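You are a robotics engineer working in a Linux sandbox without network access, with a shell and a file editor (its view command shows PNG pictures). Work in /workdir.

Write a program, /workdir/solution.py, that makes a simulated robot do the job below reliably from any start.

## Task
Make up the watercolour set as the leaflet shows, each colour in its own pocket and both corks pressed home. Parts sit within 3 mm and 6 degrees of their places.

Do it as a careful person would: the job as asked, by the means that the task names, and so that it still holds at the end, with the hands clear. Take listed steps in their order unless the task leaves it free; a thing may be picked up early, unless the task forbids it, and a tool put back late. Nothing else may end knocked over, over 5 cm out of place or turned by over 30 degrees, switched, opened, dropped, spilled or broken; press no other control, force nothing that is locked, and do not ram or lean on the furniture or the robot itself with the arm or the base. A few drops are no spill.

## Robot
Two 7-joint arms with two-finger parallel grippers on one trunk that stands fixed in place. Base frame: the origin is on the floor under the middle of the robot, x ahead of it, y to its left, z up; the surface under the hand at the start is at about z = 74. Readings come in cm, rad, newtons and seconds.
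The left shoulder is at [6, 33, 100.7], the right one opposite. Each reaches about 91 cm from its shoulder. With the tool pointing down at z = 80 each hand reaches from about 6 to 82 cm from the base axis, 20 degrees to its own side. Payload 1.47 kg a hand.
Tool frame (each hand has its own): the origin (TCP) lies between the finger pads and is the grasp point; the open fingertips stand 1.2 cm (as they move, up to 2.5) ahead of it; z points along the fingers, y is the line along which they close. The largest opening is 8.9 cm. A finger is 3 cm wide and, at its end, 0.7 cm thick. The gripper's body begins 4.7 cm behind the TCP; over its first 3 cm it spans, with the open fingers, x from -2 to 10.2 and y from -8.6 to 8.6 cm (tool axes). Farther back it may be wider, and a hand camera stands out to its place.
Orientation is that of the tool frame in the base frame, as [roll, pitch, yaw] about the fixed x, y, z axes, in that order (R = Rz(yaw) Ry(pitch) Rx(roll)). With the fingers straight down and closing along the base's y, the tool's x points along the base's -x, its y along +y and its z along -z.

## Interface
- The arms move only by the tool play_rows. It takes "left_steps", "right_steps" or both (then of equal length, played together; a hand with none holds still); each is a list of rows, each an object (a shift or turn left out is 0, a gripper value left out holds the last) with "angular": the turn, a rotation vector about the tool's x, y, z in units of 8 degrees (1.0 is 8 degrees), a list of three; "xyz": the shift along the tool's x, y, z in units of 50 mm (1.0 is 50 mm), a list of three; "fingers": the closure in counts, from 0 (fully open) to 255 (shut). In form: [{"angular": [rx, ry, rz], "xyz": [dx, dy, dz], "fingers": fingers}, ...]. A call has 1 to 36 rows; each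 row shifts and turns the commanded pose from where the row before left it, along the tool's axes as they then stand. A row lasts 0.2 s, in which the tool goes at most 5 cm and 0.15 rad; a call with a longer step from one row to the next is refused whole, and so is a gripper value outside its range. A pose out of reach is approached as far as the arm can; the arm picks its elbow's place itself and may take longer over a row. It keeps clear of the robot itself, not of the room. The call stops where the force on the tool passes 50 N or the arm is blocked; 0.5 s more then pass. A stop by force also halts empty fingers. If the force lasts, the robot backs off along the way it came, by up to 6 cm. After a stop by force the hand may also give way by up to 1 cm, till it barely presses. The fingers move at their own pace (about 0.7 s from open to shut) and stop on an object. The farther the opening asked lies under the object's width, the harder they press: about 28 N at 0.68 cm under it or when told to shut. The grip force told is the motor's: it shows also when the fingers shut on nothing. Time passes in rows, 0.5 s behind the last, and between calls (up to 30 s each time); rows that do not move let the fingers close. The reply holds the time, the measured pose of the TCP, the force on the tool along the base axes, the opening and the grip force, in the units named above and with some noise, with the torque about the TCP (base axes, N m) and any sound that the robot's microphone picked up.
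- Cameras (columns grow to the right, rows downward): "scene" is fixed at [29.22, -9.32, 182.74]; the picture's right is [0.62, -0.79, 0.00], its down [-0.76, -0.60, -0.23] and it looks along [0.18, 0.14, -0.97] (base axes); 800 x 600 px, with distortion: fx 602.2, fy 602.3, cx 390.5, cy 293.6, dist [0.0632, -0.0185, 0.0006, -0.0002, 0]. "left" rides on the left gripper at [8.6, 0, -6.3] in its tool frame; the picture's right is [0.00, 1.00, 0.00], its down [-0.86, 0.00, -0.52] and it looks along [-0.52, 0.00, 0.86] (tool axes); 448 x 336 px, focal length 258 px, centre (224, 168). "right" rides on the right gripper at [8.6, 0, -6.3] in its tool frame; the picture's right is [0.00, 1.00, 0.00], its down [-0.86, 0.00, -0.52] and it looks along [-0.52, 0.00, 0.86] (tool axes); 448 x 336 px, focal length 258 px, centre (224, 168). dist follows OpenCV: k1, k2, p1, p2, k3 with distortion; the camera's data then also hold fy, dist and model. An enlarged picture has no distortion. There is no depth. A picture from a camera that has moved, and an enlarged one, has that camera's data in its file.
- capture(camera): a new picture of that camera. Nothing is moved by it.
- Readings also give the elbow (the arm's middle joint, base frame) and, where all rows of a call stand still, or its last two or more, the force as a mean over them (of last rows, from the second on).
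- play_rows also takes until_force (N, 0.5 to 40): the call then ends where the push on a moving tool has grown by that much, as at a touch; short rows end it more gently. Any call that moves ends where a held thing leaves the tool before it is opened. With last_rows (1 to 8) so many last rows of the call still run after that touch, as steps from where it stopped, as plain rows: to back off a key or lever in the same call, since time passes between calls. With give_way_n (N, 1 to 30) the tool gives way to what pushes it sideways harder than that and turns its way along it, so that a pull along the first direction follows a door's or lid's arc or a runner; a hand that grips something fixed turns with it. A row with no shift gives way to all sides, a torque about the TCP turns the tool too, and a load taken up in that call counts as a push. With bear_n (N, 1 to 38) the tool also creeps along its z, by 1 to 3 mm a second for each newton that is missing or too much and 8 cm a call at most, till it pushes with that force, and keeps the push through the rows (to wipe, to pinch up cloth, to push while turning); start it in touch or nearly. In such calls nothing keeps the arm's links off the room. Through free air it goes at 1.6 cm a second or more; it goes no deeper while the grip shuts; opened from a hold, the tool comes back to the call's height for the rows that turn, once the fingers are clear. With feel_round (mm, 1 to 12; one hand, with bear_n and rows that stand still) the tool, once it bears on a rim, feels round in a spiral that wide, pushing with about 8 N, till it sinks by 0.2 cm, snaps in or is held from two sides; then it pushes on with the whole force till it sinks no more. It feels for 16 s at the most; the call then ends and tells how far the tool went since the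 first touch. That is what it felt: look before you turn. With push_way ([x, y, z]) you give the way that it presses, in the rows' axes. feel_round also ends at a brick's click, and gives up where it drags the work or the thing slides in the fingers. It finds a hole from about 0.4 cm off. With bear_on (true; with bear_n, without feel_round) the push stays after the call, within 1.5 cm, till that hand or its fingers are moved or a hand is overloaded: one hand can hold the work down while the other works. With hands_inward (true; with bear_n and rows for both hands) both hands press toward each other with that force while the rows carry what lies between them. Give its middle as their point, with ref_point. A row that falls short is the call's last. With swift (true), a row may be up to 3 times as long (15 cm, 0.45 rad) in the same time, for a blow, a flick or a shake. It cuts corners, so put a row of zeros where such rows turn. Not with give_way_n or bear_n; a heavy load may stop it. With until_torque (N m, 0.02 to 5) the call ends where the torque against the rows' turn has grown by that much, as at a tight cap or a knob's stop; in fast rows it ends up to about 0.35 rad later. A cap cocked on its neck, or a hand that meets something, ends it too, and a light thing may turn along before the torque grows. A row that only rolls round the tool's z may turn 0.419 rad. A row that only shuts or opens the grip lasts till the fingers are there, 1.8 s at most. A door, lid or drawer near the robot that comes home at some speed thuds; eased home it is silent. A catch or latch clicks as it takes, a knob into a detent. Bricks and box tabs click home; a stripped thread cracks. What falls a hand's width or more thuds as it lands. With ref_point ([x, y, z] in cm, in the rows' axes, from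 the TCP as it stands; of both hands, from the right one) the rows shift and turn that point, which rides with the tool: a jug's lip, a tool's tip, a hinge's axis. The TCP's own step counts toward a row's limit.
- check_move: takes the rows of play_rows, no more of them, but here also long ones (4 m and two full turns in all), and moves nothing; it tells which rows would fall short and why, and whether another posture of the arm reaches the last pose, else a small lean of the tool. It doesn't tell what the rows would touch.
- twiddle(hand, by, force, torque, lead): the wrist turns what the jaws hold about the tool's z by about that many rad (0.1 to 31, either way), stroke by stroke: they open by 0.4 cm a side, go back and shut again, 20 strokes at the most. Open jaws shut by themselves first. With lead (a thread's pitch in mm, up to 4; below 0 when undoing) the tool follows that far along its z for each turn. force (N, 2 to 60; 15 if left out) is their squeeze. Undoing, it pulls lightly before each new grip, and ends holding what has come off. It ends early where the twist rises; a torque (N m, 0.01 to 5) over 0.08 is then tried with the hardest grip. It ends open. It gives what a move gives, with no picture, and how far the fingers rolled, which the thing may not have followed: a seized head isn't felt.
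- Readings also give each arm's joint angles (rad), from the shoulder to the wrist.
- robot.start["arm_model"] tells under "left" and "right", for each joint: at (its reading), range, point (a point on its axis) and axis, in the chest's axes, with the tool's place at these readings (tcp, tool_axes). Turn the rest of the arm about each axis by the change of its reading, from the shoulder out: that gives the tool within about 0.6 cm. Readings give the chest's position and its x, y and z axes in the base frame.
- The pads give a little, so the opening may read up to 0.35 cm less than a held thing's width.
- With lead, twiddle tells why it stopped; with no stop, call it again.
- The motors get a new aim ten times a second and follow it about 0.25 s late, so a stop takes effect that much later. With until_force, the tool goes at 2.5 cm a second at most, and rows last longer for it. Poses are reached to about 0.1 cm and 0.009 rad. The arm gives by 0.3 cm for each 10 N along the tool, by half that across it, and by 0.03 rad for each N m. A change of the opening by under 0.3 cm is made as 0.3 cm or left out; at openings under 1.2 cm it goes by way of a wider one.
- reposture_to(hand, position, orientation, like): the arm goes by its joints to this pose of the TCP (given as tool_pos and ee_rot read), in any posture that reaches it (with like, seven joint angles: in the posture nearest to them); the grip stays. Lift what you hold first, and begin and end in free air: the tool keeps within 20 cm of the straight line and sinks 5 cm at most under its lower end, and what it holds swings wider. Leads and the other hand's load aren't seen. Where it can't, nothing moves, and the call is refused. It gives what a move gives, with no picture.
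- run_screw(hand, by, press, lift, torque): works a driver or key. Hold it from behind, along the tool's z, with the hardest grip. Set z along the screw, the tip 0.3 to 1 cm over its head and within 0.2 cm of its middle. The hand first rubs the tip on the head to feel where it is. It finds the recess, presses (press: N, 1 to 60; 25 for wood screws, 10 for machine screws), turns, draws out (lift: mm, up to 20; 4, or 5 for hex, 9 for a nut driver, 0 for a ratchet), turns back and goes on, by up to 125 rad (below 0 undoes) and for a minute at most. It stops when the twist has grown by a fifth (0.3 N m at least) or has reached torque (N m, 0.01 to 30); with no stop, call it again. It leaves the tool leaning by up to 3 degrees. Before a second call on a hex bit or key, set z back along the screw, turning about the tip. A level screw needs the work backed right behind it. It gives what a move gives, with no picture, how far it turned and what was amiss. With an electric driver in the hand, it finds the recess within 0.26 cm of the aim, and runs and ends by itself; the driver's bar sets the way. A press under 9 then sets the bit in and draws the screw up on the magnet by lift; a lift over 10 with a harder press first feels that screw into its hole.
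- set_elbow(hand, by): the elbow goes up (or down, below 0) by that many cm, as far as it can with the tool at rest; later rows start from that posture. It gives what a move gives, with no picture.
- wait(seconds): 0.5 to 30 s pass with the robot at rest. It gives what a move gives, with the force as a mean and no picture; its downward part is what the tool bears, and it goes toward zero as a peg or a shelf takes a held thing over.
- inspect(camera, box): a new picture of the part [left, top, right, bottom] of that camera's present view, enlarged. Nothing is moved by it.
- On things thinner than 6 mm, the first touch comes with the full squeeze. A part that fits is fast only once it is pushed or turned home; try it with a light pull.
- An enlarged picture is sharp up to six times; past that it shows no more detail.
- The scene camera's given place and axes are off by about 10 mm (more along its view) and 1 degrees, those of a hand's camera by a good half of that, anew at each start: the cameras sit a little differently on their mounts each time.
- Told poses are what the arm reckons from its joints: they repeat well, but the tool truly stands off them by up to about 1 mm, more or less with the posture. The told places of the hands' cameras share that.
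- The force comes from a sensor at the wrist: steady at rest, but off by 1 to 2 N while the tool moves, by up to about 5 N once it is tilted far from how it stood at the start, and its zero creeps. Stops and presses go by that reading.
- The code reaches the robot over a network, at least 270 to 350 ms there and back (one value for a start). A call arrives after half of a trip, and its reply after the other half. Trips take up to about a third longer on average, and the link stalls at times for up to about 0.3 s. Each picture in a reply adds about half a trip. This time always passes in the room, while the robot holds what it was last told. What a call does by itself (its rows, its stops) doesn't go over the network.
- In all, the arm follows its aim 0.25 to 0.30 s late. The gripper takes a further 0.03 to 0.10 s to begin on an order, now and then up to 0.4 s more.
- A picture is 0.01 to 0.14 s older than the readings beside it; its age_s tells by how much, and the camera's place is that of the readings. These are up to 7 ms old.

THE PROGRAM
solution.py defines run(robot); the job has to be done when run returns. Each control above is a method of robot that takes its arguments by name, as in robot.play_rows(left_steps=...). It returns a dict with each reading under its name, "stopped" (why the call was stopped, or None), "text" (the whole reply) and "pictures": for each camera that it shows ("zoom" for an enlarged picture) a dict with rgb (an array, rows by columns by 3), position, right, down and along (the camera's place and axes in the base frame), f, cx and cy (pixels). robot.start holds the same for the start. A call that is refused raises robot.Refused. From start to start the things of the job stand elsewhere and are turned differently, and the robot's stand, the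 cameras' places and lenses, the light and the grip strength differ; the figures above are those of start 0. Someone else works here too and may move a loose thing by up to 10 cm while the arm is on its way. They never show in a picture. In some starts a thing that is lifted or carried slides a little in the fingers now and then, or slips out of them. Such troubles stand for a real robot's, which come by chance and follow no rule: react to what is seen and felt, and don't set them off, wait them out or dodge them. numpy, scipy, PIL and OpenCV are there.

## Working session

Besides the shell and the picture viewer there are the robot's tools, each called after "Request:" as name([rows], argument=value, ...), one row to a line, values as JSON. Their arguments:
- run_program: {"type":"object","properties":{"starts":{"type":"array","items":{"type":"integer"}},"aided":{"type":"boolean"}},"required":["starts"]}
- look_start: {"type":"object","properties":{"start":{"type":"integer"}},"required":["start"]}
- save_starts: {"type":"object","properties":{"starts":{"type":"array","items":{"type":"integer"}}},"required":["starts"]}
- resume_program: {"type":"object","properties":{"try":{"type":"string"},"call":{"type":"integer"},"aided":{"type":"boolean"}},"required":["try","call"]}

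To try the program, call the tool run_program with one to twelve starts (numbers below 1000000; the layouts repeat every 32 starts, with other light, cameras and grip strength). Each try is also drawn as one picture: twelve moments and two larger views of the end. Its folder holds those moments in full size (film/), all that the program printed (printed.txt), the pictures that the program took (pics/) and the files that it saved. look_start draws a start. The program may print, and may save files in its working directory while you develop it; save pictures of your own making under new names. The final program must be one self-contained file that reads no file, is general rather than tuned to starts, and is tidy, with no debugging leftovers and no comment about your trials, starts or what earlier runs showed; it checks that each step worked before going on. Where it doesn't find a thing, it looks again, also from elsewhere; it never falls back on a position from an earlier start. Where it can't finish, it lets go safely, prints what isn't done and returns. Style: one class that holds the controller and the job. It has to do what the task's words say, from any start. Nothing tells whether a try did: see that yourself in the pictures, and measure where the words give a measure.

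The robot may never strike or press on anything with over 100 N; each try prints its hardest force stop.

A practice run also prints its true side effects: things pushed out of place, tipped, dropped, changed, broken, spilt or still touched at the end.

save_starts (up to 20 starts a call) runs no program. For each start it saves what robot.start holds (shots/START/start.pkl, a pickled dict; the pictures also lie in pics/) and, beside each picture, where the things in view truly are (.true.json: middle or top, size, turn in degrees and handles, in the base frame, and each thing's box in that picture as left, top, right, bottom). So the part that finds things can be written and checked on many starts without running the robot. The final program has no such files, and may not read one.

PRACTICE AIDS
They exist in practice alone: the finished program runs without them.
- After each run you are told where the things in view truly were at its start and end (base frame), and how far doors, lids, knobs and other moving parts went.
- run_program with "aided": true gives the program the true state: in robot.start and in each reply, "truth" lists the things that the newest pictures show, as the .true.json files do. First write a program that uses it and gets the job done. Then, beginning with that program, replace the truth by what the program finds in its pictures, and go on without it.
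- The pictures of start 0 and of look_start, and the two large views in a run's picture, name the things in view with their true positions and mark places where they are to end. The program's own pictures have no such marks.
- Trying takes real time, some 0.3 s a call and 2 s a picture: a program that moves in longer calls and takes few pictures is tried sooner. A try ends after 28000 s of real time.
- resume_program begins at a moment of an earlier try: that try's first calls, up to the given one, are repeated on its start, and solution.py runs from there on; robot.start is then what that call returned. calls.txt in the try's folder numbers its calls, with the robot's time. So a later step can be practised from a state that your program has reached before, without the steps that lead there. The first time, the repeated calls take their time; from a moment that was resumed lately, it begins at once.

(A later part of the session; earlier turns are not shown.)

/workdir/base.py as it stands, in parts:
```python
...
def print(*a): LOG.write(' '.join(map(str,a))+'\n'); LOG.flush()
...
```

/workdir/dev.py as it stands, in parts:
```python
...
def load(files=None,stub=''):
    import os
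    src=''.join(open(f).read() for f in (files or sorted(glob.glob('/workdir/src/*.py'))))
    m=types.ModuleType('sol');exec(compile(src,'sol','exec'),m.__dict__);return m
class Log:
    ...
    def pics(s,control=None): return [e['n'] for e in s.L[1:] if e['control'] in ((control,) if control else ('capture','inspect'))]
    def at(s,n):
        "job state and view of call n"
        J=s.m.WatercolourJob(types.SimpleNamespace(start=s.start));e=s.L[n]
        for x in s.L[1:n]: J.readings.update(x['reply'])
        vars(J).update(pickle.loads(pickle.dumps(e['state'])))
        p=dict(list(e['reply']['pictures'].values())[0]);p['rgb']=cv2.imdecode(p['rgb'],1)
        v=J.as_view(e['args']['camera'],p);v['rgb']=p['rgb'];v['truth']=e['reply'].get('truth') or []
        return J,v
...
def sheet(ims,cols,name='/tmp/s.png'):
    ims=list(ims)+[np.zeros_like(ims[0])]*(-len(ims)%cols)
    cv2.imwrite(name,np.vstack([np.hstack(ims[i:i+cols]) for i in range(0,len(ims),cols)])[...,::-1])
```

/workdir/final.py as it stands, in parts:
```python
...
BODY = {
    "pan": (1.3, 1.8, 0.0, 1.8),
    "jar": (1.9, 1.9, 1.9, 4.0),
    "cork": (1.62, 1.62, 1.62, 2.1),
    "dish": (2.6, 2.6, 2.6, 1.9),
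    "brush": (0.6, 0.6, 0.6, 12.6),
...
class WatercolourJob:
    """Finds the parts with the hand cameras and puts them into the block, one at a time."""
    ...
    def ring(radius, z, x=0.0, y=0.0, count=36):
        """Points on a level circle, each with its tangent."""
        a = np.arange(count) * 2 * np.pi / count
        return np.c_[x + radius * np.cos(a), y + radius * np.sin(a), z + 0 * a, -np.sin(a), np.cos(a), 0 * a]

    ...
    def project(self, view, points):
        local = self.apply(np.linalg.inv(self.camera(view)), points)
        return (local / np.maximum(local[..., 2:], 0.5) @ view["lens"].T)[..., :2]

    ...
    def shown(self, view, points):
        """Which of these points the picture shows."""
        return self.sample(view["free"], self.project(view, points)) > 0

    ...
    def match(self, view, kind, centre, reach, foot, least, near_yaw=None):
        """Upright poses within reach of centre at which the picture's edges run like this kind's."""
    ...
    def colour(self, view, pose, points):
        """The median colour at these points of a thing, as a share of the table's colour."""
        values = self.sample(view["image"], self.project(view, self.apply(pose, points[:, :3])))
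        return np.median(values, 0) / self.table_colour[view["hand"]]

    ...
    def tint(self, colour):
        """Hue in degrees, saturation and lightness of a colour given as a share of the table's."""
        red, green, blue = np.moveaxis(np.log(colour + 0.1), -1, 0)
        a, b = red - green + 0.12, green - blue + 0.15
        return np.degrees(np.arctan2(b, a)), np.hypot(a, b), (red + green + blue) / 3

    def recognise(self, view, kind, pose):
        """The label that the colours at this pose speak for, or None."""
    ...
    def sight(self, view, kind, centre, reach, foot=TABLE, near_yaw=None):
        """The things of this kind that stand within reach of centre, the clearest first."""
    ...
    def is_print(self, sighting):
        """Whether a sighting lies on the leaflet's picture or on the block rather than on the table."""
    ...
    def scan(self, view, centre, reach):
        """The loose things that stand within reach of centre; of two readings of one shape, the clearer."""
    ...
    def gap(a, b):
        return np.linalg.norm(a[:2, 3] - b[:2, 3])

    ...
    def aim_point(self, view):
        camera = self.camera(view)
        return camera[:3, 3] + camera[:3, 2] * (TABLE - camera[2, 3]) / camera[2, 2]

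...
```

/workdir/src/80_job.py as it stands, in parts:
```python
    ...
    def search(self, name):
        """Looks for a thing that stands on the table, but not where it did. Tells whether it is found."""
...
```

View /workdir/runs/038_start416/film.png

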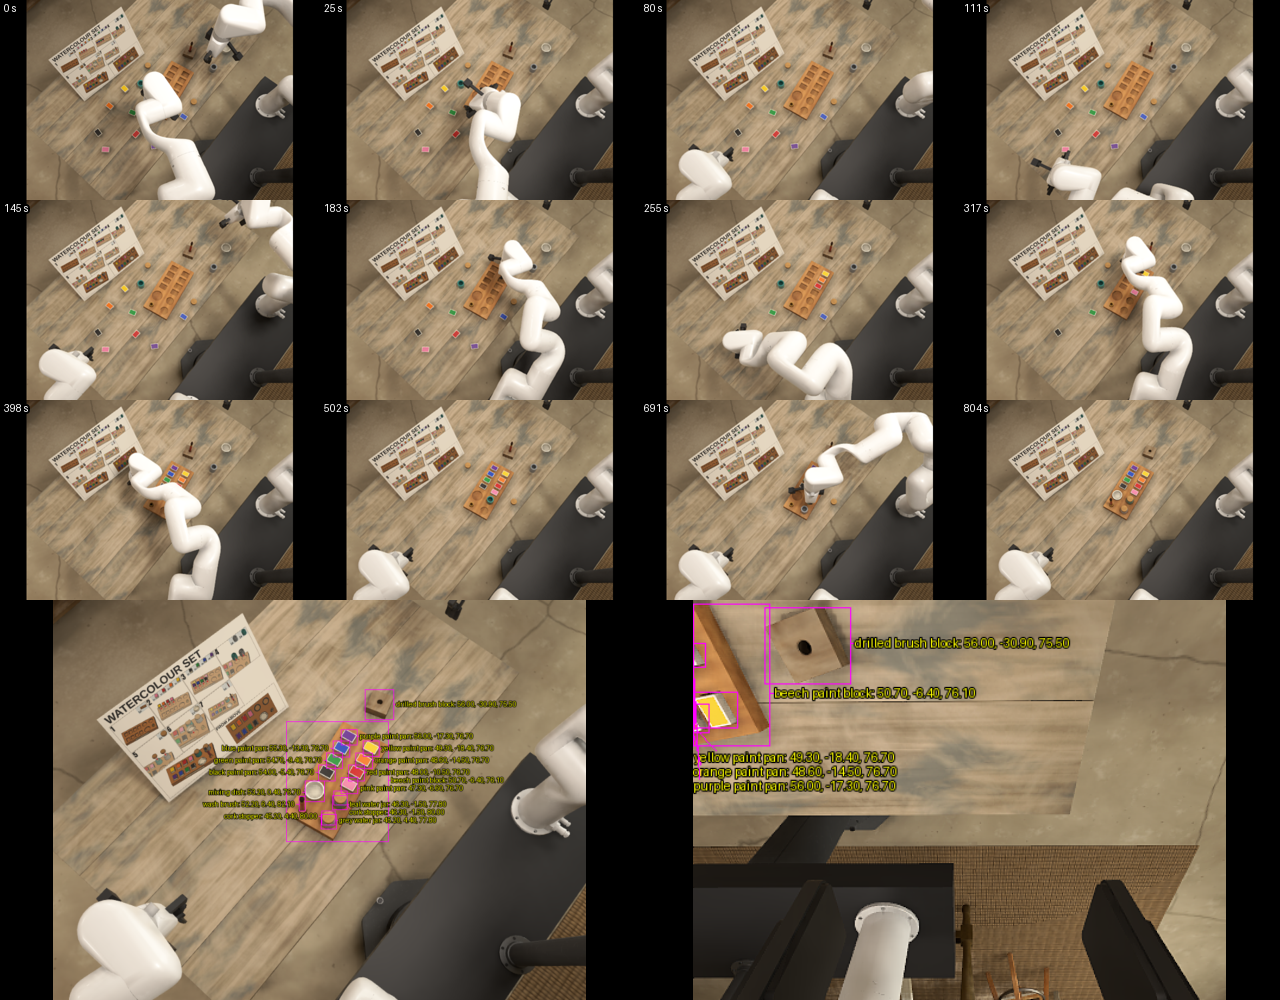

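```bash
cd /workdir && ls runs/038_start422/pics | sort -t_ -k1,1n | tail -4; ls -t runs/038_start422/pics | head; cat src/60_find.py
```

```text
323_right.json
323_right.png
326_right.json
326_right.png
000_left.json
000_left.png
000_right.json
000_right.png
000_scene.json
000_scene.png
008_left.json
008_left.png
010_left.json
010_left.png

    # ------------------------------------------------------------------ finding things

    @staticmethod
    def kind(name):
        return PARTS[name][0] if name in PARTS else name

    @staticmethod
    def label(name):
        """The name under which a thing is seen: the corks are alike."""
        return "cork" if name in CORKED else name

    def tint(self, colour):
        """Hue in degrees, saturation and lightness of a colour given as a share of the table's."""
        red, green, blue = np.moveaxis(np.log(colour + 0.1), -1, 0)
        a, b = red - green + 0.12, green - blue + 0.15
        return np.degrees(np.arctan2(b, a)), np.hypot(a, b), (red + green + blue) / 3

    def recognise(self, view, kind, pose):
        """The label that the colours at this pose speak for, or None."""
        top = BODY[kind][3]
        radii = {"pan": (0.6, 0), "jar": (1.58, 0.7), "cork": (1.0, 2.4), "dish": (2.45, 3.3),
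                 "holder": (2.2, 0.3), "block": (1.0, 1.2)}[kind]
        zones = [self.ring(radius, top) if radius else self.rectangle(1.21, 1.71, top) for radius in radii]
        first, second = (self.tint(self.colour(view, pose, zone)) for zone in zones)
        if kind == "cork" and second[1] > first[1] - 0.08:
            return None
        if kind == "jar":       # glare can pale a teal rim, but not all of the jar at once
            toward = (np.linalg.inv(pose) @ self.camera(view))[:2, 3]
            wall = self.ring(1.85, 2.4)
            wall = self.tint(self.colour(view, pose, wall[np.argsort(wall[:, :2] @ toward)[-9:]]))
            for hue, saturation, _ in (second, wall):
                if saturation > 0.22 and abs(hue) > 156:
                    first = (hue, saturation, first[2])
        fits = []
        for label, (looks_like, hue, *bounds) in LOOKS.items():
            off = 20.0 if hue is None else abs(self.wrap(first[0] - hue, 360))
            values = (first[1], first[2], second[2] - first[2])
            if looks_like == kind and off < 24 and all(low <= v <= high for v, (low, high) in zip(values, bounds)):
                fits.append((off, label))
        return min(fits)[1] if fits else None

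    def sight(self, view, kind, centre, reach, foot=TABLE, near_yaw=None):
        """The things of this kind that stand within reach of centre, the clearest first."""
        found, versions = [], [view]
        if kind == "pan":       # pale paint differs from its white rim in colour more than in lightness
            versions.append(dict(view, image=2 * view["image"] - 1.6 * view["image"].mean(2, keepdims=True)))
        for score, pose in self.match(view, kind, centre, reach, foot, 0.3 if kind == "block" else 0.42, near_yaw)[:40]:
            if self.recognise(view, kind, pose) is None:
                continue
            large = kind == "block"
            freedom = (0.5, 0.5, 1.0, 0.02, 0.02, 0.05) if large else (0.5, 0.5, 0.02, 0.001, 0.001, 0.2)
            pixel = np.linalg.norm(self.camera(view)[:3, 3] - pose[:3, 3]) / view["lens"][0, 0]
            spans = (6, 4, 3, 2) if large else (max(3, round(0.25 / pixel)), 3, 3, 2)
            tolerance = max(1.0, 0.1 / pixel) if kind in ("jar", "cork", "holder") else 1.0
            fits = [self.refine(v, pose, self.top_edges(kind), freedom, spans, tolerance) for v in versions]
            pose, share, traced = max(fits, key=lambda fit: fit[1])
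            label = self.recognise(view, kind, pose)
            if label and share > (0.35 if score > 0.7 else 0.5):
                found.append({"label": label, "pose": pose, "score": score, "merit": score * max(share, 0.5),
                              "view": view, "traced": traced})
        return sorted(found, key=lambda sighting: -sighting["merit"])

    def over_block(self, points, margin=0.0):
        return (abs(self.apply(np.linalg.inv(self.block), points)[..., :2]) < np.add(BODY["block"][:2], margin)).all(-1)

    def is_print(self, sighting):
        """Whether a sighting lies on the leaflet's picture or on the block rather than on the table."""
        kind, view = LOOKS[sighting["label"]][0], sighting["view"]
        top = self.apply(sighting["pose"], (0, 0, BODY[kind][3]))
        ray = np.linspace(top, self.camera(view)[:3, 3], 60)
        if self.leaflet is not None and self.leaflet_distance(ray).min() < 0:
            return True
        return kind != "block" and self.over_block(top, 0.5)

    def scan(self, view, centre, reach):
        """The loose things that stand within reach of centre; of two readings of one shape, the clearer."""
        found, tops = [], []
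        sightings = [sighting for kind in ("pan", "jar", "cork", "dish", "holder")
                     for sighting in self.sight(view, kind, centre, reach)]
        for sighting in sorted(sightings, key=lambda s: -s["score"]):
            top = self.apply(sighting["pose"], BODY[LOOKS[sighting["label"]][0]][3] * UP) - self.camera(view)[:3, 3]
            apart = all(np.linalg.norm(np.cross(top, other)) > 1.8 * np.linalg.norm(other) for other in tops)
            if apart and sighting["merit"] > 0.3 and not self.is_print(sighting):
                found.append(sighting)
                tops.append(top)
        return found

    def cluster(self, sightings, labels, apart):
        """For each wanted label the group of sightings, at one spot, that speaks for it most."""
        groups = []
        for sighting in sorted(sightings, key=lambda s: -s["merit"]):
            for group in groups:
                if group[0]["label"] == sighting["label"] and self.gap(group[0]["pose"], sighting["pose"]) < apart:
                    group.append(sighting)
                    break
            else:
                groups.append([sighting])
        labels, chosen = list(labels), []
        for group in sorted(groups, key=lambda g: -sum(s["merit"] * s["score"] ** 7 for s in g)):
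            taken = any(self.gap(group[0]["pose"], other[0]["pose"]) < 2.5 for other in chosen)
            if group[0]["label"] in labels and not taken:
                labels.remove(group[0]["label"])
                chosen.append(group)
        return chosen

    @staticmethod
    def gap(a, b):
        return np.linalg.norm(a[:2, 3] - b[:2, 3])

    def level(self, pose, foot=TABLE):
        return self.upright(*pose[:2, 3], foot, self.yaw(pose))

    def view_stance(self, target, distance, heading, tilt):
        """The stance from which the camera has the target in the middle of its picture."""
        turn = self.tool_pose((0, 0, 0, heading, tilt)) @ MOUNT
        return np.r_[np.array(target) - turn[:3, 2] * distance - turn[:3, 3], heading, tilt]

    def find_leaflet(self, views):
        """The pose of the leaflet's lower edge (x leads under the board) that the pictures bear out best."""
        def on_board(ys, zs, shade):
            return [(z * LEAFLET_LEAN, y, z, shade) for y in ys for z in zs]

        across = np.linspace(-19, 19, 11)
        pattern = np.array(
            on_board(across, (0.9,), 1) + on_board((-19.3, -1, 1, 19.3), (2.5, 4.5, 6.5, 8.5), 1)
            + on_board((-18, -15, -12), (10, 13), 1) + on_board((-16, -13, -10, -7, -4), (2.5, 4.5, 6.5), -1.5)
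            + on_board((5, 8, 11, 14), (3.5, 5, 6.5), -1.5) + on_board((-22.5, 22.5), (1, 4, 7, 10), -0.2)
            + [(x, y, 0, -0.2) for x in (-1, -3) for y in across])
        blues = [cv2.GaussianBlur(np.log(view["image"][..., 2] + 15), (0, 0), 2.5) for view in views]

        def best(xs, ys, yaws):
            spots = np.array(list(itertools.product(xs, ys, [TABLE])), np.float32)
            options = []
            for yaw in yaws:
                world, score = spots[:, None] + self.apply(self.upright(0, 0, 0, yaw), pattern[:, :3]), 0
                for view, blue in zip(views, blues):
                    pixels = self.project(view, world)
                    seen = self.sample(view["free"], pixels)
                    count = seen.sum(1, keepdims=True) + 1e-6
                    a, b = (seen * (v - (seen * v).sum(1, keepdims=True) / count)
                            for v in (self.sample(blue, pixels), pattern[:, 3]))
                    fit = (a * b).sum(1) / np.sqrt(((a * a).sum(1) + 0.5) * ((b * b).sum(1) + 0.5))
                    score = score + fit ** 3 * count[:, 0] / len(pattern)
                options.append((score.max(), *spots[score.argmax(), :2], yaw))
            return max(options)

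        score, x, y, yaw = best(np.arange(60, 105, 1.0), np.arange(-40, 41, 2.0), np.radians(np.arange(-24, 25, 4)))
        near = np.linspace(-1, 1, 9)
        score, x, y, yaw = best(x + near, y + 2 * near, yaw + 0.07 * near)
        return self.upright(x, y, TABLE, yaw) if score > 0.6 else None

    def calibrate(self, hand, groups):
        """Finds how the hand's camera truly sits, from things that it saw from several sides."""
        groups = [[s for s in group if s["view"]["hand"] == hand] for group in groups]
        groups = [group for group in groups if len(group) > 1]
        columns = [[] for _ in range(6)]
        for index, group in enumerate(groups):
            kind = LOOKS[group[0]["label"]][0]
            for s in group:
                points, pixels, normals = s["traced"]
                turn = self.yaw(s["pose"]) - self.yaw(group[0]["pose"])
                turn -= self.wrap(turn, {"pan": np.pi, "holder": np.pi / 2, "block": 2 * np.pi}.get(kind, 1e-6))
                lens, count = s["view"]["lens"], len(points)
                values = (self.apply(self.upright(0, 0, 0, turn), points), (pixels - lens[:2, 2]) / lens[0, 0],
                          normals * lens[0, 0], [index] * count, [np.linalg.inv(s["view"]["told"])] * count,
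                          [0.6 if kind == "block" else 1.0] * count)
                for column, value in zip(columns, values):
                    column.extend(value)
        if len(groups) < 2:
            return
        points, rays, normals, owner, inverse, weight = map(np.array, columns)

        def misfit(x):
            px, py, yaw = x[7:].reshape(-1, 3)[owner].T
            c, s = np.cos(yaw), np.sin(yaw)
            world = np.c_[px + c * points[:, 0] - s * points[:, 1], py + s * points[:, 0] + c * points[:, 1],
                          TABLE + x[6] + points[:, 2], 0 * c + 1]
            local = self.apply(np.linalg.inv(self.pose(x[:3], x[3:6])), np.einsum("nij,nj->ni", inverse, world)[:, :3])
            error = ((local[:, :2] / local[:, 2:] - rays) * normals).sum(1) * weight
            return np.r_[error, x[:3], x[3:6] * 50, x[6] * 10, x[9::3] - start[9::3]]

        start = np.r_[np.zeros(7), np.ravel([(*g[0]["pose"][:2, 3], self.yaw(g[0]["pose"])) for g in groups])]
        x = start
        for width in (3.0, 0.5):
            x = least_squares(misfit, x, loss="cauchy", f_scale=width, x_scale="jac", max_nfev=25).x
        self.mount_error[hand] = self.pose(x[:3], x[3:6])

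    def survey_views(self, hand, spots):
        """Pictures of the table from high up; each spot is x, y (to the hand's side), distance, heading and tilt."""
        self.use(hand)
        views = []
        for x, y, distance, heading, tilt in spots:
            side = SIDE[hand]
            stance = self.view_stance((x, y * side, TABLE), distance, np.radians(heading) * side, np.radians(tilt))
            if self.travel(hand, stance, opening=8.9):
                views.append(self.look(hand))
        return views

    def aim_point(self, view):
        camera = self.camera(view)
        return camera[:3, 3] + camera[:3, 2] * (TABLE - camera[2, 3]) / camera[2, 2]

    def find_block(self, views):
        """The block's pose from these pictures, or from further ones; None if none shows it."""
        blocks = []
        for view in itertools.chain(sorted(views, key=lambda v: abs(self.aim_point(v)[1])), self.sweep(None)):
            blocks += [s for s in self.sight(view, "block", self.aim_point(view), 30) if not self.is_print(s)]
            if sum(s["merit"] > 0.35 for s in blocks) > 1:
                break
        return self.level(max(blocks, key=lambda s: s["merit"])["pose"]) if blocks else None

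    def survey(self):
        """Finds the block, the leaflet and the parts. Tells whether the job can begin."""
        high = ((52, 40, 44, 0, 31), (73, 36, 44, 0, 38), (71, 8, 44, 0, 38), (50, 10, 44, 0, 31))
        views = []
        for hand in SIDE:
            views += self.survey_views(hand, high)
            patches = [self.from_above(view, (58, 10 * SIDE[hand]), 20, TABLE, 0.5) for view in views[-len(high):]]
            self.table_colour[hand] = np.median(np.vstack([image[valid > 0] for image, valid, _ in patches]), 0)
        self.leaflet = self.find_leaflet([view for view in views if self.aim_point(view)[0] > 60])
        self.block = self.find_block(views)
        if self.block is None:
            return False
        labels = [self.label(name) for name in PARTS] + ["holder"]
        groups = self.cluster([s for view in views for s in self.scan(view, self.aim_point(view), 36)], labels, 3.0)
        self.take_in(groups)
        self.calibrate_hands(views, groups)
        self.loose = {}
        self.take_in([group for group in groups if len(group) > 1])
        for name in ("holder", *PARTS):
            if name != "brush" and name not in self.loose:
                self.search(name)
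        self.table_outline = cv2.convexHull(np.float32(
            [*(pose[:2, 3] for pose in self.loose.values()), *self.apply(self.block, self.hull("block"))[:, :2]]))
        return True

    def calibrate_hands(self, views, groups):
        """Looks at the things from more sides, calibrates both hand cameras on them and measures them anew."""
        for hand in reversed(SIDE):
            x, y = self.calibration_spot(hand)
            turned = [(x, y, 30, heading, tilt) for heading, tilt in ((-95, 0), (-50, 30), (0, 0), (50, 30), (95, 0))]
            for view in self.survey_views(hand, turned):
                views.append(view)
                for group in groups:
                    label, pose = group[0]["label"], group[0]["pose"]
                    if self.shown(view, pose[None, :3, 3])[0]:
                        group += [s for s in self.sight(view, LOOKS[label][0], pose[:2, 3], 3.0)
                                  if s["label"] == label and s["merit"] > 0.4][:1]
        blocks = [s for view in views
                  for s in self.sight(view, "block", self.block[:2, 3], 3.0, near_yaw=self.yaw(self.block))[:1]]
        if blocks:
            groups = groups + [blocks]
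        for hand in SIDE:
            self.calibrate(hand, groups)
        for group in groups:
            best = max(group, key=lambda s: s["merit"])
            kind = LOOKS[best["label"]][0]
            again = self.sight(best["view"], kind, best["pose"][:2, 3], 2.5, near_yaw=self.yaw(best["pose"]))
            group[0] = again[0] if again else best
        if blocks:
            self.block = self.level(blocks[0]["pose"])

    def calibration_spot(self, hand):
        """A spot near the block (y to the hand's own side) that the hand can look at from all sides."""
        shoulder = self.shoulder(hand)[:2]
        out = self.block[:2, 3] - shoulder
        x, y = shoulder + out * min(1.0, 53.0 / np.linalg.norm(out))
        return x, y * SIDE[hand]

    def take_in(self, groups):
        """Enters these groups of sightings as the things that are still missing."""
        for group in groups:
            for name in (*PARTS, "holder"):
                if self.label(name) == group[0]["label"] and name not in self.loose and name not in self.placed:
                    self.loose[name] = self.level(group[0]["pose"])
                    break
```

```bash
cd /workdir && cat dev.py && cat src/10_head.py && cat src/50_vision.py
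```

```text
import numpy as np,cv2,pickle,glob,json,time,types
np.set_printoptions(suppress=True,precision=2,linewidth=220)
def load(files=None,stub=''):
    import os
    src=''.join(open(f).read() for f in (files or sorted(glob.glob('/workdir/src/*.py'))))
    m=types.ModuleType('sol');exec(compile(src,'sol','exec'),m.__dict__);return m
class Log:
    def __init__(s,d,m=None):
        s.L=pickle.load(open(f'/workdir/runs/{d}/log.pkl','rb'));s.m=m or load();s.start=s.L[0]['reply']
    def pics(s,control=None): return [e['n'] for e in s.L[1:] if e['control'] in ((control,) if control else ('capture','inspect'))]
    def at(s,n):
        "job state and view of call n"
        J=s.m.WatercolourJob(types.SimpleNamespace(start=s.start));e=s.L[n]
        for x in s.L[1:n]: J.readings.update(x['reply'])
        vars(J).update(pickle.loads(pickle.dumps(e['state'])))
        p=dict(list(e['reply']['pictures'].values())[0]);p['rgb']=cv2.imdecode(p['rgb'],1)
        v=J.as_view(e['args']['camera'],p);v['rgb']=p['rgb'];v['truth']=e['reply'].get('truth') or []
        return J,v
def truth_of(v,key,near=None):
    ts=[t for t in v['truth'] if key in t['name']]
    if near is not None: ts.sort(key=lambda t:np.linalg.norm(np.array(t['centre'][:2])-near[:2]))
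    return ts[0] if ts else None
def draw(J,v,pts=(),z=2,mask=False):
    im=v['rgb'].copy()
    if mask: im[v['free']==0]//=2
    im=cv2.resize(im,None,fx=z,fy=z,interpolation=cv2.INTER_CUBIC)
    for P,c in pts:
        for p in (J.project(v,P) if P.shape[-1]==3 else P): cv2.circle(im,tuple(int(round(x*16)) for x in np.clip((p+.5)*z-.5,-999,9999)),14,c,-1,cv2.LINE_AA,4)
    return im
def sheet(ims,cols,name='/tmp/s.png'):
    ims=list(ims)+[np.zeros_like(ims[0])]*(-len(ims)%cols)
    cv2.imwrite(name,np.vstack([np.hstack(ims[i:i+cols]) for i in range(0,len(ims),cols)])[...,::-1])
"""Makes up the watercolour set as its leaflet shows.

Lengths are in cm, angles in rad. A pose is a 4 x 4 matrix in the base frame. A thing's own frame
has its origin in the middle of its foot. A stance (x, y, z, heading, tilt) is a pose of a tool:
the hand camera lies toward the heading, and the tilt swings the fingers that way.
"""
import itertools

import cv2
import numpy as np
from scipy.optimize import least_squares
from scipy.spatial.transform import Rotation

TABLE = 74.0
TABLE_EDGE = 30.0       # the table begins about so far ahead
SIDE = {"left": 1, "right": -1}
UP = np.array([0.0, 0.0, 1.0])

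# The hand camera in its tool's frame: right, down, along and place.
MOUNT = np.array([[0, -0.85628, -0.51651, 8.6], [1, 0, 0, 0], [0, -0.51651, 0.85628, -6.3], [0, 0, 0, 1]])

# Per kind: half length, half width, corner radius and height of the body.
BODY = {
    "pan": (1.3, 1.8, 0.0, 1.8),
    "jar": (1.9, 1.9, 1.9, 4.0),
    "cork": (1.62, 1.62, 1.62, 2.1),
    "dish": (2.6, 2.6, 2.6, 1.9),
    "brush": (0.6, 0.6, 0.6, 12.6),
    "holder": (3.0, 3.0, 0.0, 3.0),
    "socket": (1.0, 1.0, 1.0, 1.6),
    "block": (15.0, 7.0, 0.0, 2.6),
}

# The round parts as stacks of cylinders: radius, lower end and upper end.
CYLINDERS = {
    "jar": ((1.88, 0.0, 3.9),),
    "cork": ((1.15, 0.0, 0.9), (1.59, 0.9, 2.1)),
    "dish": ((2.6, 0.0, 1.9),),
    "brush": ((0.58, 0.0, 9.6), (0.5, 9.6, 11.2)),
}

# The leaflet's steps in their order: each part's kind and where its foot belongs on the block.
PARTS = {
    "yellow pan": ("pan", (-11.6, 3.4, 1.8)),
    "orange pan": ("pan", (-7.6, 3.4, 1.8)),
    "red pan": ("pan", (-3.6, 3.4, 1.8)),
    "pink pan": ("pan", (0.4, 3.4, 1.8)),
    "purple pan": ("pan", (-11.6, -3.4, 1.8)),
    "blue pan": ("pan", (-7.6, -3.4, 1.8)),
    "green pan": ("pan", (-3.6, -3.4, 1.8)),
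    "black pan": ("pan", (0.4, -3.4, 1.8)),
    "teal jar": ("jar", (5.6, 3.6, 1.8)),
    "grey jar": ("jar", (11.6, 3.6, 1.8)),
    "first cork": ("cork", (5.6, 3.6, 4.9)),
    "second cork": ("cork", (11.6, 3.6, 4.9)),
    "dish": ("dish", (6.4, -3.6, 1.8)),
    "brush": ("brush", (12.4, -3.6, 1.8)),
}
CORKED = {"first cork": "teal jar", "second cork": "grey jar"}

# What a thing's top looks like beside the table: its kind, hue in degrees (None: no hue), and the
# bounds of its saturation, its lightness and how much lighter its second zone is (natural logs).
LOOKS = {
    "yellow pan": ("pan", 85, (0.35, 3.5), (-1.0, 0.8), (-0.2, 1.3)),
    "orange pan": ("pan", 48, (0.35, 3.0), (-1.2, 0.6), (0.08, 1.4)),
    "red pan": ("pan", 2, (0.35, 3.0), (-1.5, 0.4), (0.1, 1.8)),
    "pink pan": ("pan", -32, (0.2, 1.2), (-0.5, 0.9), (-0.3, 0.7)),
    "purple pan": ("pan", -66, (0.25, 2.5), (-1.4, 0.5), (-0.1, 1.7)),
    "blue pan": ("pan", -108, (0.3, 2.5), (-1.4, 0.5), (0.0, 1.7)),
    "green pan": ("pan", 145, (0.3, 3.0), (-1.4, 0.4), (0.1, 1.7)),
    "black pan": ("pan", None, (0.0, 0.2), (-2.0, 0.1), (0.2, 2.4)),
    "teal jar": ("jar", 180, (0.12, 2.0), (-1.2, 0.9), (-2.6, -0.25)),
    "grey jar": ("jar", None, (0.0, 0.2), (-0.9, 0.6), (-2.6, -0.25)),
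    "cork": ("cork", 61, (0.27, 1.1), (-0.8, 0.6), (-0.5, 0.7)),
    "dish": ("dish", None, (0.0, 0.18), (-0.25, 1.0), (-1.2, -0.06)),
    "holder": ("holder", None, (0.0, 0.45), (-1.0, 0.4), (-2.4, -0.1)),
    "block": ("block", 53, (0.28, 1.1), (-1.0, 0.6), (-1.0, 1.0)),
}

# The leaflet's board: half its width, its height, and how far it leans back for each cm up.
LEAFLET_HALF, LEAFLET_HEIGHT, LEAFLET_LEAN = 21.0, 26.5, 0.505

ARM_LENGTH = 64.6       # shoulder to wrist, all but stretched
POCKET_DEPTH = {"pan": 0.8, "jar": 0.8, "dish": 0.8, "cork": 0.9, "brush": 2.4}
GRIP_HEIGHT = {"pan": 0.95, "jar": 1.6, "dish": 0.95, "cork": 1.1, "brush": 6.4}
RISE = {"pan": 5.0, "jar": 5.0, "dish": 5.0, "cork": 5.0, "brush": 8.0}
MOST_TILT = {"pan": 30, "jar": 42, "dish": 30, "cork": 24, "brush": 42}
LOW_TILTS = np.radians(np.arange(-33, 52, 6))       # with the fingertips at the table, the hand clears it at these

    # ------------------------------------------------------------------ measuring in pictures

    def camera_offset(self, hand):
        """How far the told place of the hand's camera lies off its mount, in its own axes, where over the noise."""
        offset = self.apply(np.linalg.inv(self.told_pose(hand) @ MOUNT), self.robot.start["pictures"][hand]["position"])
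        return offset * (abs(offset) > (0.3, 0.3, 0.18))

    def as_view(self, hand, picture):
        """A hand camera's picture, ready for measuring."""
        told = np.eye(4)
        told[:3, :3] = Rotation.from_matrix(np.c_[picture["right"], picture["down"], picture["along"]]).as_matrix()
        told[:3, 3] = picture["position"] - told[:3, :3] @ self.told_offset[hand]
        lens = np.array([[picture["f"], 0, picture["cx"] - 0.5], [0, picture["f"], picture["cy"] - 0.5], [0, 0, 1]])
        view = {"hand": hand, "told": told, "lens": lens, "tool": told @ np.linalg.inv(MOUNT),
                "image": cv2.GaussianBlur(picture["rgb"].astype(np.float32), (0, 0), 0.7),
                "free": np.ones(picture["rgb"].shape[:2], np.uint8)}
        half, tip = self.opening(hand) / 2, self.fingertip(self.opening(hand))
        for sign in (-1, 1):
            corners = [(x, sign * (half + y), z) for x in (-1.7, 1.7)
                       for y, z in ((-0.1, tip + 0.1), (0.9, tip + 0.1), (1.6, tip - 1.5), (2.6, -3), (-0.1, -3))]
            self.hide(view, self.apply(view["tool"], corners))
        return view

    def camera(self, view):
        return view["told"] @ self.mount_error[view["hand"]]

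    def project(self, view, points):
        local = self.apply(np.linalg.inv(self.camera(view)), points)
        return (local / np.maximum(local[..., 2:], 0.5) @ view["lens"].T)[..., :2]

    def hide(self, view, points):
        """Rules out the part of the picture that a body with these corners covers."""
        pixels = np.clip(self.project(view, points), -4000, 4000).round().astype(np.int32)
        cv2.fillConvexPoly(view["free"], cv2.convexHull(pixels), 0)

    @staticmethod
    def sample(image, pixels):
        grid = pixels.reshape(-1, pixels.shape[-2], 2).astype(np.float32)
        values = cv2.remap(image, grid, None, cv2.INTER_LINEAR)
        return values.reshape(pixels.shape[:-1] + image.shape[2:])

    def shown(self, view, points):
        """Which of these points the picture shows."""
        return self.sample(view["free"], self.project(view, points)) > 0

    def from_above(self, view, centre, half, z, scale):
        """The level z round centre as seen from straight above (x along rows), and where it is valid."""
        n = int(half / scale)
        plane = np.array([[scale, 0, centre[0] - n * scale], [0, scale, centre[1] - n * scale], [0, 0, z], [0, 0, 1]])
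        warp = view["lens"] @ np.linalg.inv(self.camera(view))[:3] @ plane
        size, flags = (2 * n + 1, 2 * n + 1), cv2.INTER_LINEAR | cv2.WARP_INVERSE_MAP
        cols, rows = np.meshgrid(np.arange(size[0]), np.arange(size[1]))
        depth = warp[2, 0] * cols + warp[2, 1] * rows + warp[2, 2]
        valid = cv2.warpPerspective(view["free"], warp, size, flags=flags) * (depth > 1)
        image = cv2.warpPerspective(view["image"], warp, size, flags=flags)
        return image, cv2.erode(valid, np.ones((5, 5), np.uint8)), plane

    @staticmethod
    def edge_fields(image, blur, faint):
        """Cosine and sine of twice the edges' normal angle; they fade where the slope is under faint."""
        image = cv2.GaussianBlur(np.log(image + 25), (0, 0), blur)
        gx, gy = cv2.Sobel(image, -1, 1, 0) / 8, cv2.Sobel(image, -1, 0, 1) / 8
        power = (gx * gx + gy * gy).sum(2) + faint ** 2
        return (gx * gx - gy * gy).sum(2) / power, (2 * gx * gy).sum(2) / power

    def brush_map(self, view, centre, half, scale):
        """For each spot round centre, from 0 to 1, how plainly a brush stands there: a red handle under dark hair."""
        hue, saturation, lightness = self.tint(view["image"] / self.table_colour[view["hand"]])
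        red = (abs(hue - 14) < 22) & (saturation > 0.3)
        view = dict(view, image=np.dstack([red, ~red & (lightness < -0.55)]).astype(np.float32))

        def share(channel, *heights):
            return np.mean([self.from_above(view, centre, half, TABLE + z, scale)[0][..., channel] for z in heights], 0)

        handle = share(0, 3.3, 4.0, 5.0, 6.0, 7.0, 7.8) - 0.5 * share(0, 1.0, 1.6)
        return cv2.GaussianBlur(np.maximum(handle, 0) * share(1, 10.6, 11.2, 11.8), (0, 0), 0.25 / scale)

    def match(self, view, kind, centre, reach, foot, least, near_yaw=None):
        """Upright poses within reach of centre at which the picture's edges run like this kind's."""
        edges, scale = self.top_edges(kind), 0.3 if kind == "block" else 0.15
        size = int(np.linalg.norm(edges[:, :2], axis=1).max() / scale) + 2
        half = reach + (size + 3) * scale
        image, valid, plane = self.from_above(view, centre, half, foot + BODY[kind][3], scale)
        fields = [field * valid for field in self.edge_fields(image, 0.7, 0.035)]
        period, count = {"pan": (np.pi, 18), "holder": (np.pi / 2, 12), "block": (2 * np.pi, 120)}.get(kind, (0, 1))
        best = np.zeros(valid.shape, np.float32)
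        turns = np.zeros_like(best)
        turn = period / count
        for yaw in np.arange(count) * turn if near_yaw is None else near_yaw + turn * np.arange(-1, 2):
            cells = (self.apply(self.upright(0, 0, 0, yaw), edges[:, :3])[:, :2] / scale).round().astype(int) + size
            doubled = 2 * (np.arctan2(edges[:, 4], edges[:, 3]) + yaw)
            score = 0
            for field, weights in zip(fields, (np.cos(doubled), np.sin(doubled))):
                kernel = np.zeros((2 * size + 1, 2 * size + 1), np.float32)
                np.add.at(kernel, (cells[:, 1], cells[:, 0]), -weights / len(edges))
                score = score + cv2.filter2D(field, -1, kernel, borderType=cv2.BORDER_CONSTANT)
            turns[score > best] = yaw
            best = np.maximum(best, score)
        if kind == "holder":        # its top can be much like the table
            best += 0.4 * self.brush_map(view, centre, half, scale)
        peaks = (best > least) & (best == cv2.dilate(best, np.ones((size, size), np.uint8)))
        found = []
        for row, col in zip(*np.nonzero(peaks)):
            x, y = (plane @ (col, row, 1))[:2]
            if np.hypot(x - centre[0], y - centre[1]) <= reach:
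                found.append((float(best[row, col]), self.upright(x, y, foot, turns[row, col])))
        return sorted(found, key=lambda item: -item[0])

    def normals(self, view, pose, edges):
        """Where these edge points lie in the picture, and their normals there."""
        pixels = self.project(view, self.apply(pose, edges[:, :3]))
        along = self.project(view, self.apply(pose, edges[:, :3] + 0.01 * edges[:, 3:])) - pixels
        return pixels, along[:, ::-1] * (1, -1) / (np.linalg.norm(along, axis=1, keepdims=True) + 1e-9)

    def agreement(self, view, fields, pose, edges, slides):
        """How well the picture's edge fields run along these edges, for each shift of their pose."""
        x, y = self.normals(view, pose, edges)[1].T
        pixels = self.project(view, self.apply(pose, edges[:, :3]) + slides[:, None])
        return np.einsum("ijk,jk->i", self.sample(fields, pixels), np.c_[x * x - y * y, 2 * x * y]) / len(edges)

    def trace(self, view, pose, edges, span):
        """Looks across each edge point, span pixels either way, for the picture's edge.

        Gives the points that have one, where it lies, its normals, and how many points were in view.
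        """
        pixels, normal = self.normals(view, pose, edges)
        along = normal[:, ::-1] * (1, -1)
        steps = np.arange(-span - 1, span + 1.01, 0.5)
        line = pixels[:, None] + steps[:, None] * normal[:, None]
        profile = sum(self.sample(view["image"], line + k * along[:, None]) for k in (-1, 0, 1)) / 3
        slope = np.linalg.norm(profile[:, 2:] - profile[:, :-2], axis=2)
        before, here, after, steps = slope[:, :-2], slope[:, 1:-1], slope[:, 2:], steps[2:-2]
        merit = here * (here >= before) * (here >= after) * np.exp(-0.5 * (steps / span) ** 2)
        pick = (np.arange(len(edges)), merit.argmax(1))
        shift = steps[pick[1]] + 0.25 * (before - after)[pick] / np.minimum((before - 2 * here + after)[pick], -1e-6)
        in_view = self.sample(view["free"], line).all(1)
        good = in_view & (merit[pick] > 1 + 0.012 * profile.mean((1, 2)))
        return edges[good, :3], (pixels + shift[:, None] * normal)[good], normal[good], in_view.sum()

    def refine(self, view, pose, edges, freedom, spans, tolerance=1.0):
        """Fits a pose to the picture's edges, held to the given one by freedom (cm and rad, own axes).

        Gives the pose, the share of the edge points in view that it explains, and these points.
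        """
        freedom, change, traced, share = np.array(freedom, float), np.zeros(6), None, 0.0

        def moved(x):
            return pose @ self.pose(x[:3] * freedom[:3], x[3:] * freedom[3:])

        def misfit(x):
            return ((self.project(view, self.apply(moved(x), traced[0])) - traced[1]) * traced[2]).sum(1)

        for span in spans:
            *traced, in_view = self.trace(view, moved(change), edges, span)
            if len(traced[0]) < 12:
                return pose, 0.0, None
            width = max(0.5, span / 4)
            for _ in range(4):
                error = misfit(change)
                slopes = np.stack([(misfit(change + step) - error) / 1e-3 for step in np.eye(6) * 1e-3], 1)
                weighted = slopes.T / (1 + (error / width) ** 2)
                change -= np.linalg.solve(weighted @ slopes + np.eye(6), weighted @ error + change)
            near = abs(misfit(change)) < tolerance
            share = near.sum() / in_view
        return moved(change), share, [item[near] for item in traced]

    def colour(self, view, pose, points):
        """The median colour at these points of a thing, as a share of the table's colour."""
        values = self.sample(view["image"], self.project(view, self.apply(pose, points[:, :3])))
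        return np.median(values, 0) / self.table_colour[view["hand"]]
```

```bash
cd /workdir && cat harness.py; ls runs/038_start422/pics/*.png | tail -3; ls shots | wc -l; grep -h "search" runs/03[0-8]_*/out.txt | awk '{print $4,$5,$6}' | sort | uniq -c
```

```text
import pickle, time, traceback
np.set_printoptions(suppress=True, precision=2, linewidth=200)
_LOG = open('out.txt', 'w')
_NM = {'yellow': 'yellow pan', 'orange': 'orange pan', 'red': 'red pan', 'pink': 'pink pan', 'purple': 'purple pan', 'blue': 'blue pan', 'green': 'green pan', 'black': 'black pan', 'teal': 'teal jar', 'grey': 'grey jar', 'mixing': 'dish', 'drilled': 'holder', 'wash': 'brush', 'cork': 'cork', 'beech': 'block', 'leaflet': 'leaflet'}
def _f(a):
    if isinstance(a, (float, np.floating)): return f'{a:.2f}'
    if isinstance(a, np.ndarray) and a.shape == (4, 4): return f'<{a[0,3]:.2f} {a[1,3]:.2f} {a[2,3]:.2f} y{np.degrees(np.arctan2(a[1,0],a[0,0])):.1f} t{np.degrees(np.arccos(min(1,abs(a[2,2])))):.1f}>'
    if isinstance(a, dict): return '{' + ' '.join(f'{k}:{_f(v)}' for k, v in a.items() if k not in ('view', 'traced')) + '}'
    if isinstance(a, (tuple, list)): return '(' + ' '.join(map(_f, a)) + ')'
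    return str(a)
class Dev(WatercolourJob):
    def __init__(self, robot):
        self.log = []; self.truth = {}; self.n = 0; self.depth = 0; self.npic = 0
        super().__init__(robot); self.take_truth(robot.start)
        self.log.append(dict(control='start', reply=robot.start))
    def take_truth(self, reply):
        corks = []
        for t in reply.get('truth') or []:
            k = _NM.get(t['name'].split()[0], t['name'])
            if k == 'cork': corks.append(t)
            else: self.truth[k] = t
        if corks: self.truth['corks'] = corks
    def tr(self, name):
        ts = self.truth.get('corks', []) if name in CORKED else [self.truth[name]] if name in self.truth else []
        return ' | '.join(f"T{t['centre']} y{t['yaw']} t{t['tilt']} z{t['foot_top_z']}" for t in ts)
    def note(self, *a):
        _LOG.write(f"[{self.n} {self.readings['t']:.0f}s] " + '  ' * self.depth + ' '.join(map(_f, a)) + '\n'); _LOG.flush()
    def state(self):
        return {k: pickle.loads(pickle.dumps(v)) for k, v in vars(self).items() if k not in ('robot', 'log', 'readings', 'truth')}
    def call(self, control, **a):
        st = self.state() if control in ('capture', 'inspect') else None
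        self.n += 1
        try: r = super().call(control, **a)
        except Exception as e:
            self.n -= 1; self.note('REFUSED', control, e); raise
        self.take_truth(r)
        rec = dict(r)
        if r.get('pictures'):
            rec['pictures'] = {k: dict(p, rgb=cv2.imencode('.png', p['rgb'])[1]) for k, p in r['pictures'].items()}
        self.log.append(dict(control=control, args=a, reply=rec, state=st, n=self.n))
        if r.get('stopped') and 'until_force' not in a: self.note('STOP', control, r['stopped'])
        if 'bear_n' in a: self.note('BEAR', r['text'].split('\n')[0][:300])
        return r
    def save(self):
        pickle.dump(self.log, open('log.pkl', 'wb'))
def _wrap(name, show):
    base = getattr(WatercolourJob, name, None)
    if base is None: return
    def f(self, *a, **k):
        self.depth += 1
        try: r = base(self, *a, **k)
        finally: self.depth -= 1
        s = show(self, r, *a, **k)
        if s is not None: self.note(name, *s)
        return r
    setattr(Dev, name, f)
def _survey(s, r):
    s.note('cpu', time.process_time()); s.note('block', s.block, s.tr('block')); s.note('leaflet', s.leaflet, s.tr('leaflet'))
    for h in SIDE: s.note(h, s.mount_error[h][:3, 3], Rotation.from_matrix(s.mount_error[h][:3, :3]).as_rotvec() * 100, s.table_colour.get(h))
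    for n in (*PARTS, 'holder'): s.note(n, s.loose.get(n), s.tr(n))
    return ()
_wrap('survey', _survey)
_wrap('plan', lambda s, r, n, *a: (n, r))
_wrap('pick', lambda s, r, n, p: (n, r, s.opening(p['hand']), s.held))
_wrap('travel', lambda s, r, h, g, *a, **k: None if r else ('FAILED', h, np.array(g), s.stance[h], s.readings[h + '_joint angles']))
_wrap('observe', lambda s, r, *a: [(n, s.loose[n], s.tr(n)) for n in r])
_wrap('search', lambda s, r, n: (n, r))
_wrap('search_block', lambda s, r: (r, s.block))
_wrap('locate_block', lambda s, r, *a: (r, s.block, s.tr('block')))
_wrap('locate_load', lambda s, r, h, *a: None if a else (r, s.held[1][:3, 3], s.held[1][:3, :3].round(3).tolist()[0], s.told_pose(h) @ s.held[1], s.tr(s.held[0])) if s.held else (r,))
_wrap('locate_seat', lambda s, r, n, *a: (r, s.apply(np.linalg.inv(s.block), r)) if r is not None else (r,))
_wrap('insert', lambda s, r, n, p: (n, n in s.placed, s.tr(n)))
_wrap('set_down', lambda s, r, n, *a: (n, r, s.tr(n)))
_wrap('take', lambda s, r, n, h, *a: (n, r, s.opening(h)))
_wrap('examine', lambda s, r, n, p: (n, p, None if r is None else (s.middle(s.kind(n), r), r[:3, 2]), s.tr(n)))
_wrap('retrieve', lambda s, r, n: (n, r, time.process_time()))
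_wrap('fit_fallen', lambda s, r, n, *a: (n, r[0], s.middle(s.kind(n), r[1]), r[1][:3, 2]))
_wrap('plan_drag', lambda s, r, *a: (r,))
_wrap('plan_turn', lambda s, r, *a: (r,))
_wrap('is_seated', lambda s, r, v, n: None if r else (n, r))
_wrap('unseat', lambda s, r, n: (n,))
_wrap('lower_in', lambda s, r, n, p: (n, r, s.held and s.foot_height(p['hand']) - PARTS[n][1][2]))
_wrap('lean_of_load', lambda s, r, h: (np.degrees(r), s.tr(s.held[0])))
_wrap('bearing_point', lambda s, r, h: (r,))
_wrap('press_home', lambda s, r, n, h: (n, r))
_wrap('drag', lambda s, r, n, p: (n, r))
_wrap('put_aside', lambda s, r, n, p: (n,))
_wrap('holding', lambda s, r, h: None if r else ('LOST', s.opening(h)))
_wrap('get_ready', lambda s, r, h: (h, s.readings[h + '_joint angles']))
def run(robot):
    job = Dev(robot)
    try: job.run()
    except Exception: job.note(traceback.format_exc()); print(traceback.format_exc()[-600:])
    job.note('cpu', time.process_time()); job.save()
runs/038_start422/pics/318_right.png
runs/038_start422/pics/323_right.png
runs/038_start422/pics/326_right.png
132
      1 black pan True
      3 dish True 
      1 grey jar False
     10 grey jar True
      2 pink pan True
      2 teal jar True
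```

```bash
cd /workdir && cat > t81.py <<'E'
import sys
from dev import *
m=load()
run=sys.argv[1]; xy=np.array(list(map(float,sys.argv[2:4]))); kind=sys.argv[4]; last=int(sys.argv[5])
L=Log(run,m); Jf,_=L.at([n for n in L.pics() if n>last][0])
ims=[]
for n in L.pics('capture'):
    if n>last: break
    J,v=L.at(n); J.mount_error=Jf.mount_error; J.table_colour=Jf.table_colour
    top=m.BODY[kind][3]
    P=np.array([[*xy,74+top]])
    if not J.shown(v,P)[0]: continue
    ms=J.match(v,kind,xy,3,74.,0.2)
    s=''
    if ms:
        sc,pose=ms[0]
        radii={"jar": (1.58, 0.7), "dish": (2.45, 3.3)}[kind]
        f,sec=(J.tint(J.colour(v,pose,J.ring(r,top))) for r in radii)
        s=f'{sc:.2f} {pose[:2,3]} first {np.array(f)} second {np.array(sec)} {J.recognise(v,kind,pose)}'
    print(n,v['hand'],s,[(x['label'],round(x['score'],2),round(x['merit'],2)) for x in J.sight(v,kind,xy,3)], [(x['label'],round(x['score'],2)) for x in J.scan(v,xy,4)])
    p=J.project(v,P)[0].astype(int)+40
    im=cv2.copyMakeBorder(v['rgb'],40,40,40,40,0)[p[1]-40:p[1]+40,p[0]-40:p[0]+40]
    im=cv2.resize(im,None,fx=3,fy=3,interpolation=cv2.INTER_CUBIC);cv2.putText(im,str(n),(3,16),0,.6,(255,255,0),2);ims.append(im)
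sheet(ims,5)
E
python3 t81.py 038_start416 40.2 -31.25 jar 63
```

```text
Traceback (most recent call last):
ValueError: not enough values to unpack (expected 2, got 0)

During handling of the above exception, another exception occurred:

Traceback (most recent call last):
  File "/workdir/t81.py", line 20, in <module>
    print(n,v['hand'],s,[(x['label'],round(x['score'],2),round(x['merit'],2)) for x in J.sight(v,kind,xy,3)], [(x['label'],round(x['score'],2)) for x in J.scan(v,xy,4)])
                                                                                                                                                         ~~~~~~^^^^^^^^
  File "sol", line 698, in scan
  File "sol", line 688, in is_print
  File "sol", line 679, in over_block
numpy.linalg.LinAlgError: 0-dimensional array given. Array must be at least two-dimensional
```

View /workdir/runs/038_start422/pics/326_right.png

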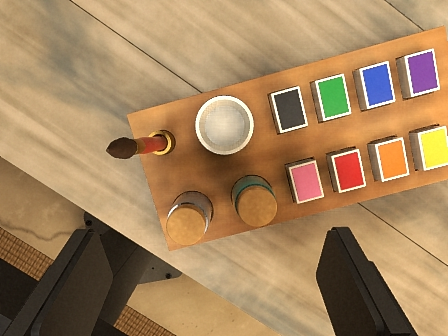

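```bash
cd /workdir && sed -i 's/J.table_colour=Jf.table_colour/J.table_colour=Jf.table_colour; J.block=Jf.block; J.leaflet=Jf.leaflet/' t81.py && python3 t81.py 038_start416 40.2 -31.25 jar 63; for r in 421 423 425; do grep "] grey jar" runs/038_start$r/out.txt; done; for r in 420 422; do grep "] dish" runs/038_start$r/out.txt; done
```

```text
15 right 0.97 [ 40.2  -31.25] first [-137.88    0.15    0.63] second [35.18  0.06 -0.87] None [] [('black pan', 0.56), ('black pan', 0.54)]
23 right 0.93 [ 40.2 -31.1] first [-141.95    0.17    0.6 ] second [ 0.92  0.03 -0.87] None [] [('black pan', 0.62), ('black pan', 0.48)]
27 right 0.56 [ 40.2  -31.25] first [-110.87    0.06    0.24] second [ 6.21  0.02 -0.85] grey jar [('grey jar', 0.56, np.float64(0.39))] [('grey jar', 0.56)]
44 left 0.44 [ 40.35 -30.5 ] first [-74.93   0.03   0.12] second [-110.03    0.05   -0.31] grey jar [] [('black pan', 0.46)]
61 right 0.60 [ 40.05 -31.7 ] first [-27.48   0.03   0.08] second [ 0.72  0.02 -0.85] grey jar [('grey jar', 0.6, np.float64(0.37))] [('grey jar', 0.6)]
[61 143s] grey jar <44.86 -56.70 74.00 y-2.7 t0.0> 
[61 147s] grey jar <37.87 -33.37 74.00 y-2.1 t0.0> 
[59 140s] grey jar <43.17 -48.70 74.00 y-7.5 t0.0> 
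[61 140s] dish <48.98 -52.22 74.00 y0.3 t0.0> 
[61 146s] dish <41.56 -53.21 74.00 y-4.9 t0.0> 
```

View /tmp/s.png

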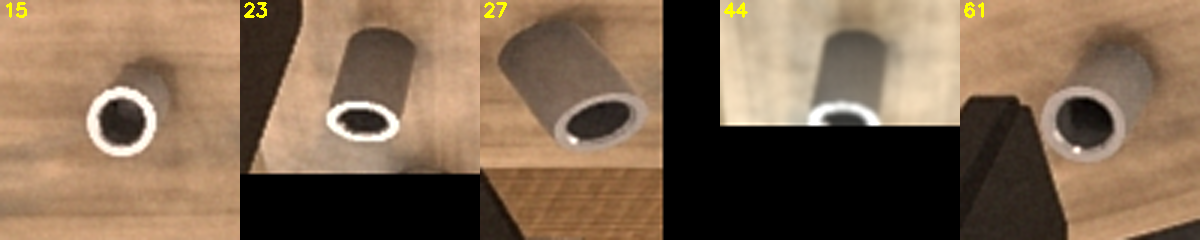

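```bash
cd /workdir && nproc && ls runs/*/log.pkl | wc -l && cat > t82.py <<'E'
import sys,re,os
from dev import *
from multiprocessing import Pool
cv2.setNumThreads(1)
def one(run):
    m=load(); out=[]
    try:
        L=Log(run,m)
        txt=open(f'runs/{run}/out.txt').read()
        last=int(re.search(r'\[(\d+) \d+s\] survey',txt)[1])
        after=[n for n in L.pics() if n>last][0]
        Jf,_=L.at(after)
    except Exception as e: return []
    known=dict(Jf.loose)
    if 'grey jar' not in known: known['grey jar']=m.WatercolourJob.pose(np.array([40.2,-31.25,74]))
    for n in L.pics('capture'):
        if n>last: break
        J,v=L.at(n); J.mount_error=Jf.mount_error; J.table_colour=Jf.table_colour; J.block=Jf.block; J.leaflet=Jf.leaflet
        for sc,pose in J.match(v,'jar',J.aim_point(v),36,74.,0.5)[:25]:
            f,sec=(J.tint(J.colour(v,pose,J.ring(r,4.0))) for r in (1.58,0.7))
            near=min(known,key=lambda k:J.gap(known[k],pose)); g=J.gap(known[near],pose)
            pr=J.is_print({'label':'grey jar','view':v,'pose':pose})
            out.append((run,n,near,g,sc,*map(float,f),*map(float,sec),J.recognise(v,'jar',pose),bool(pr)))
    return out
if __name__=='__main__':
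    runs=[d.split('/')[1] for d in sorted(glob.glob('runs/*/log.pkl'))]
    seen={}
    for r in runs: seen[r.split('_')[1]]=r
    with Pool(4) as p: R=sum(p.map(one,list(seen.values()),1),[])
    pickle.dump(R,open('/tmp/jars.pkl','wb')); print(len(seen),len(R))
E
OMP_NUM_THREADS=1 OPENBLAS_NUM_THREADS=1 timeout 560 python3 t82.py
```

```text
2
126
97 12505
```

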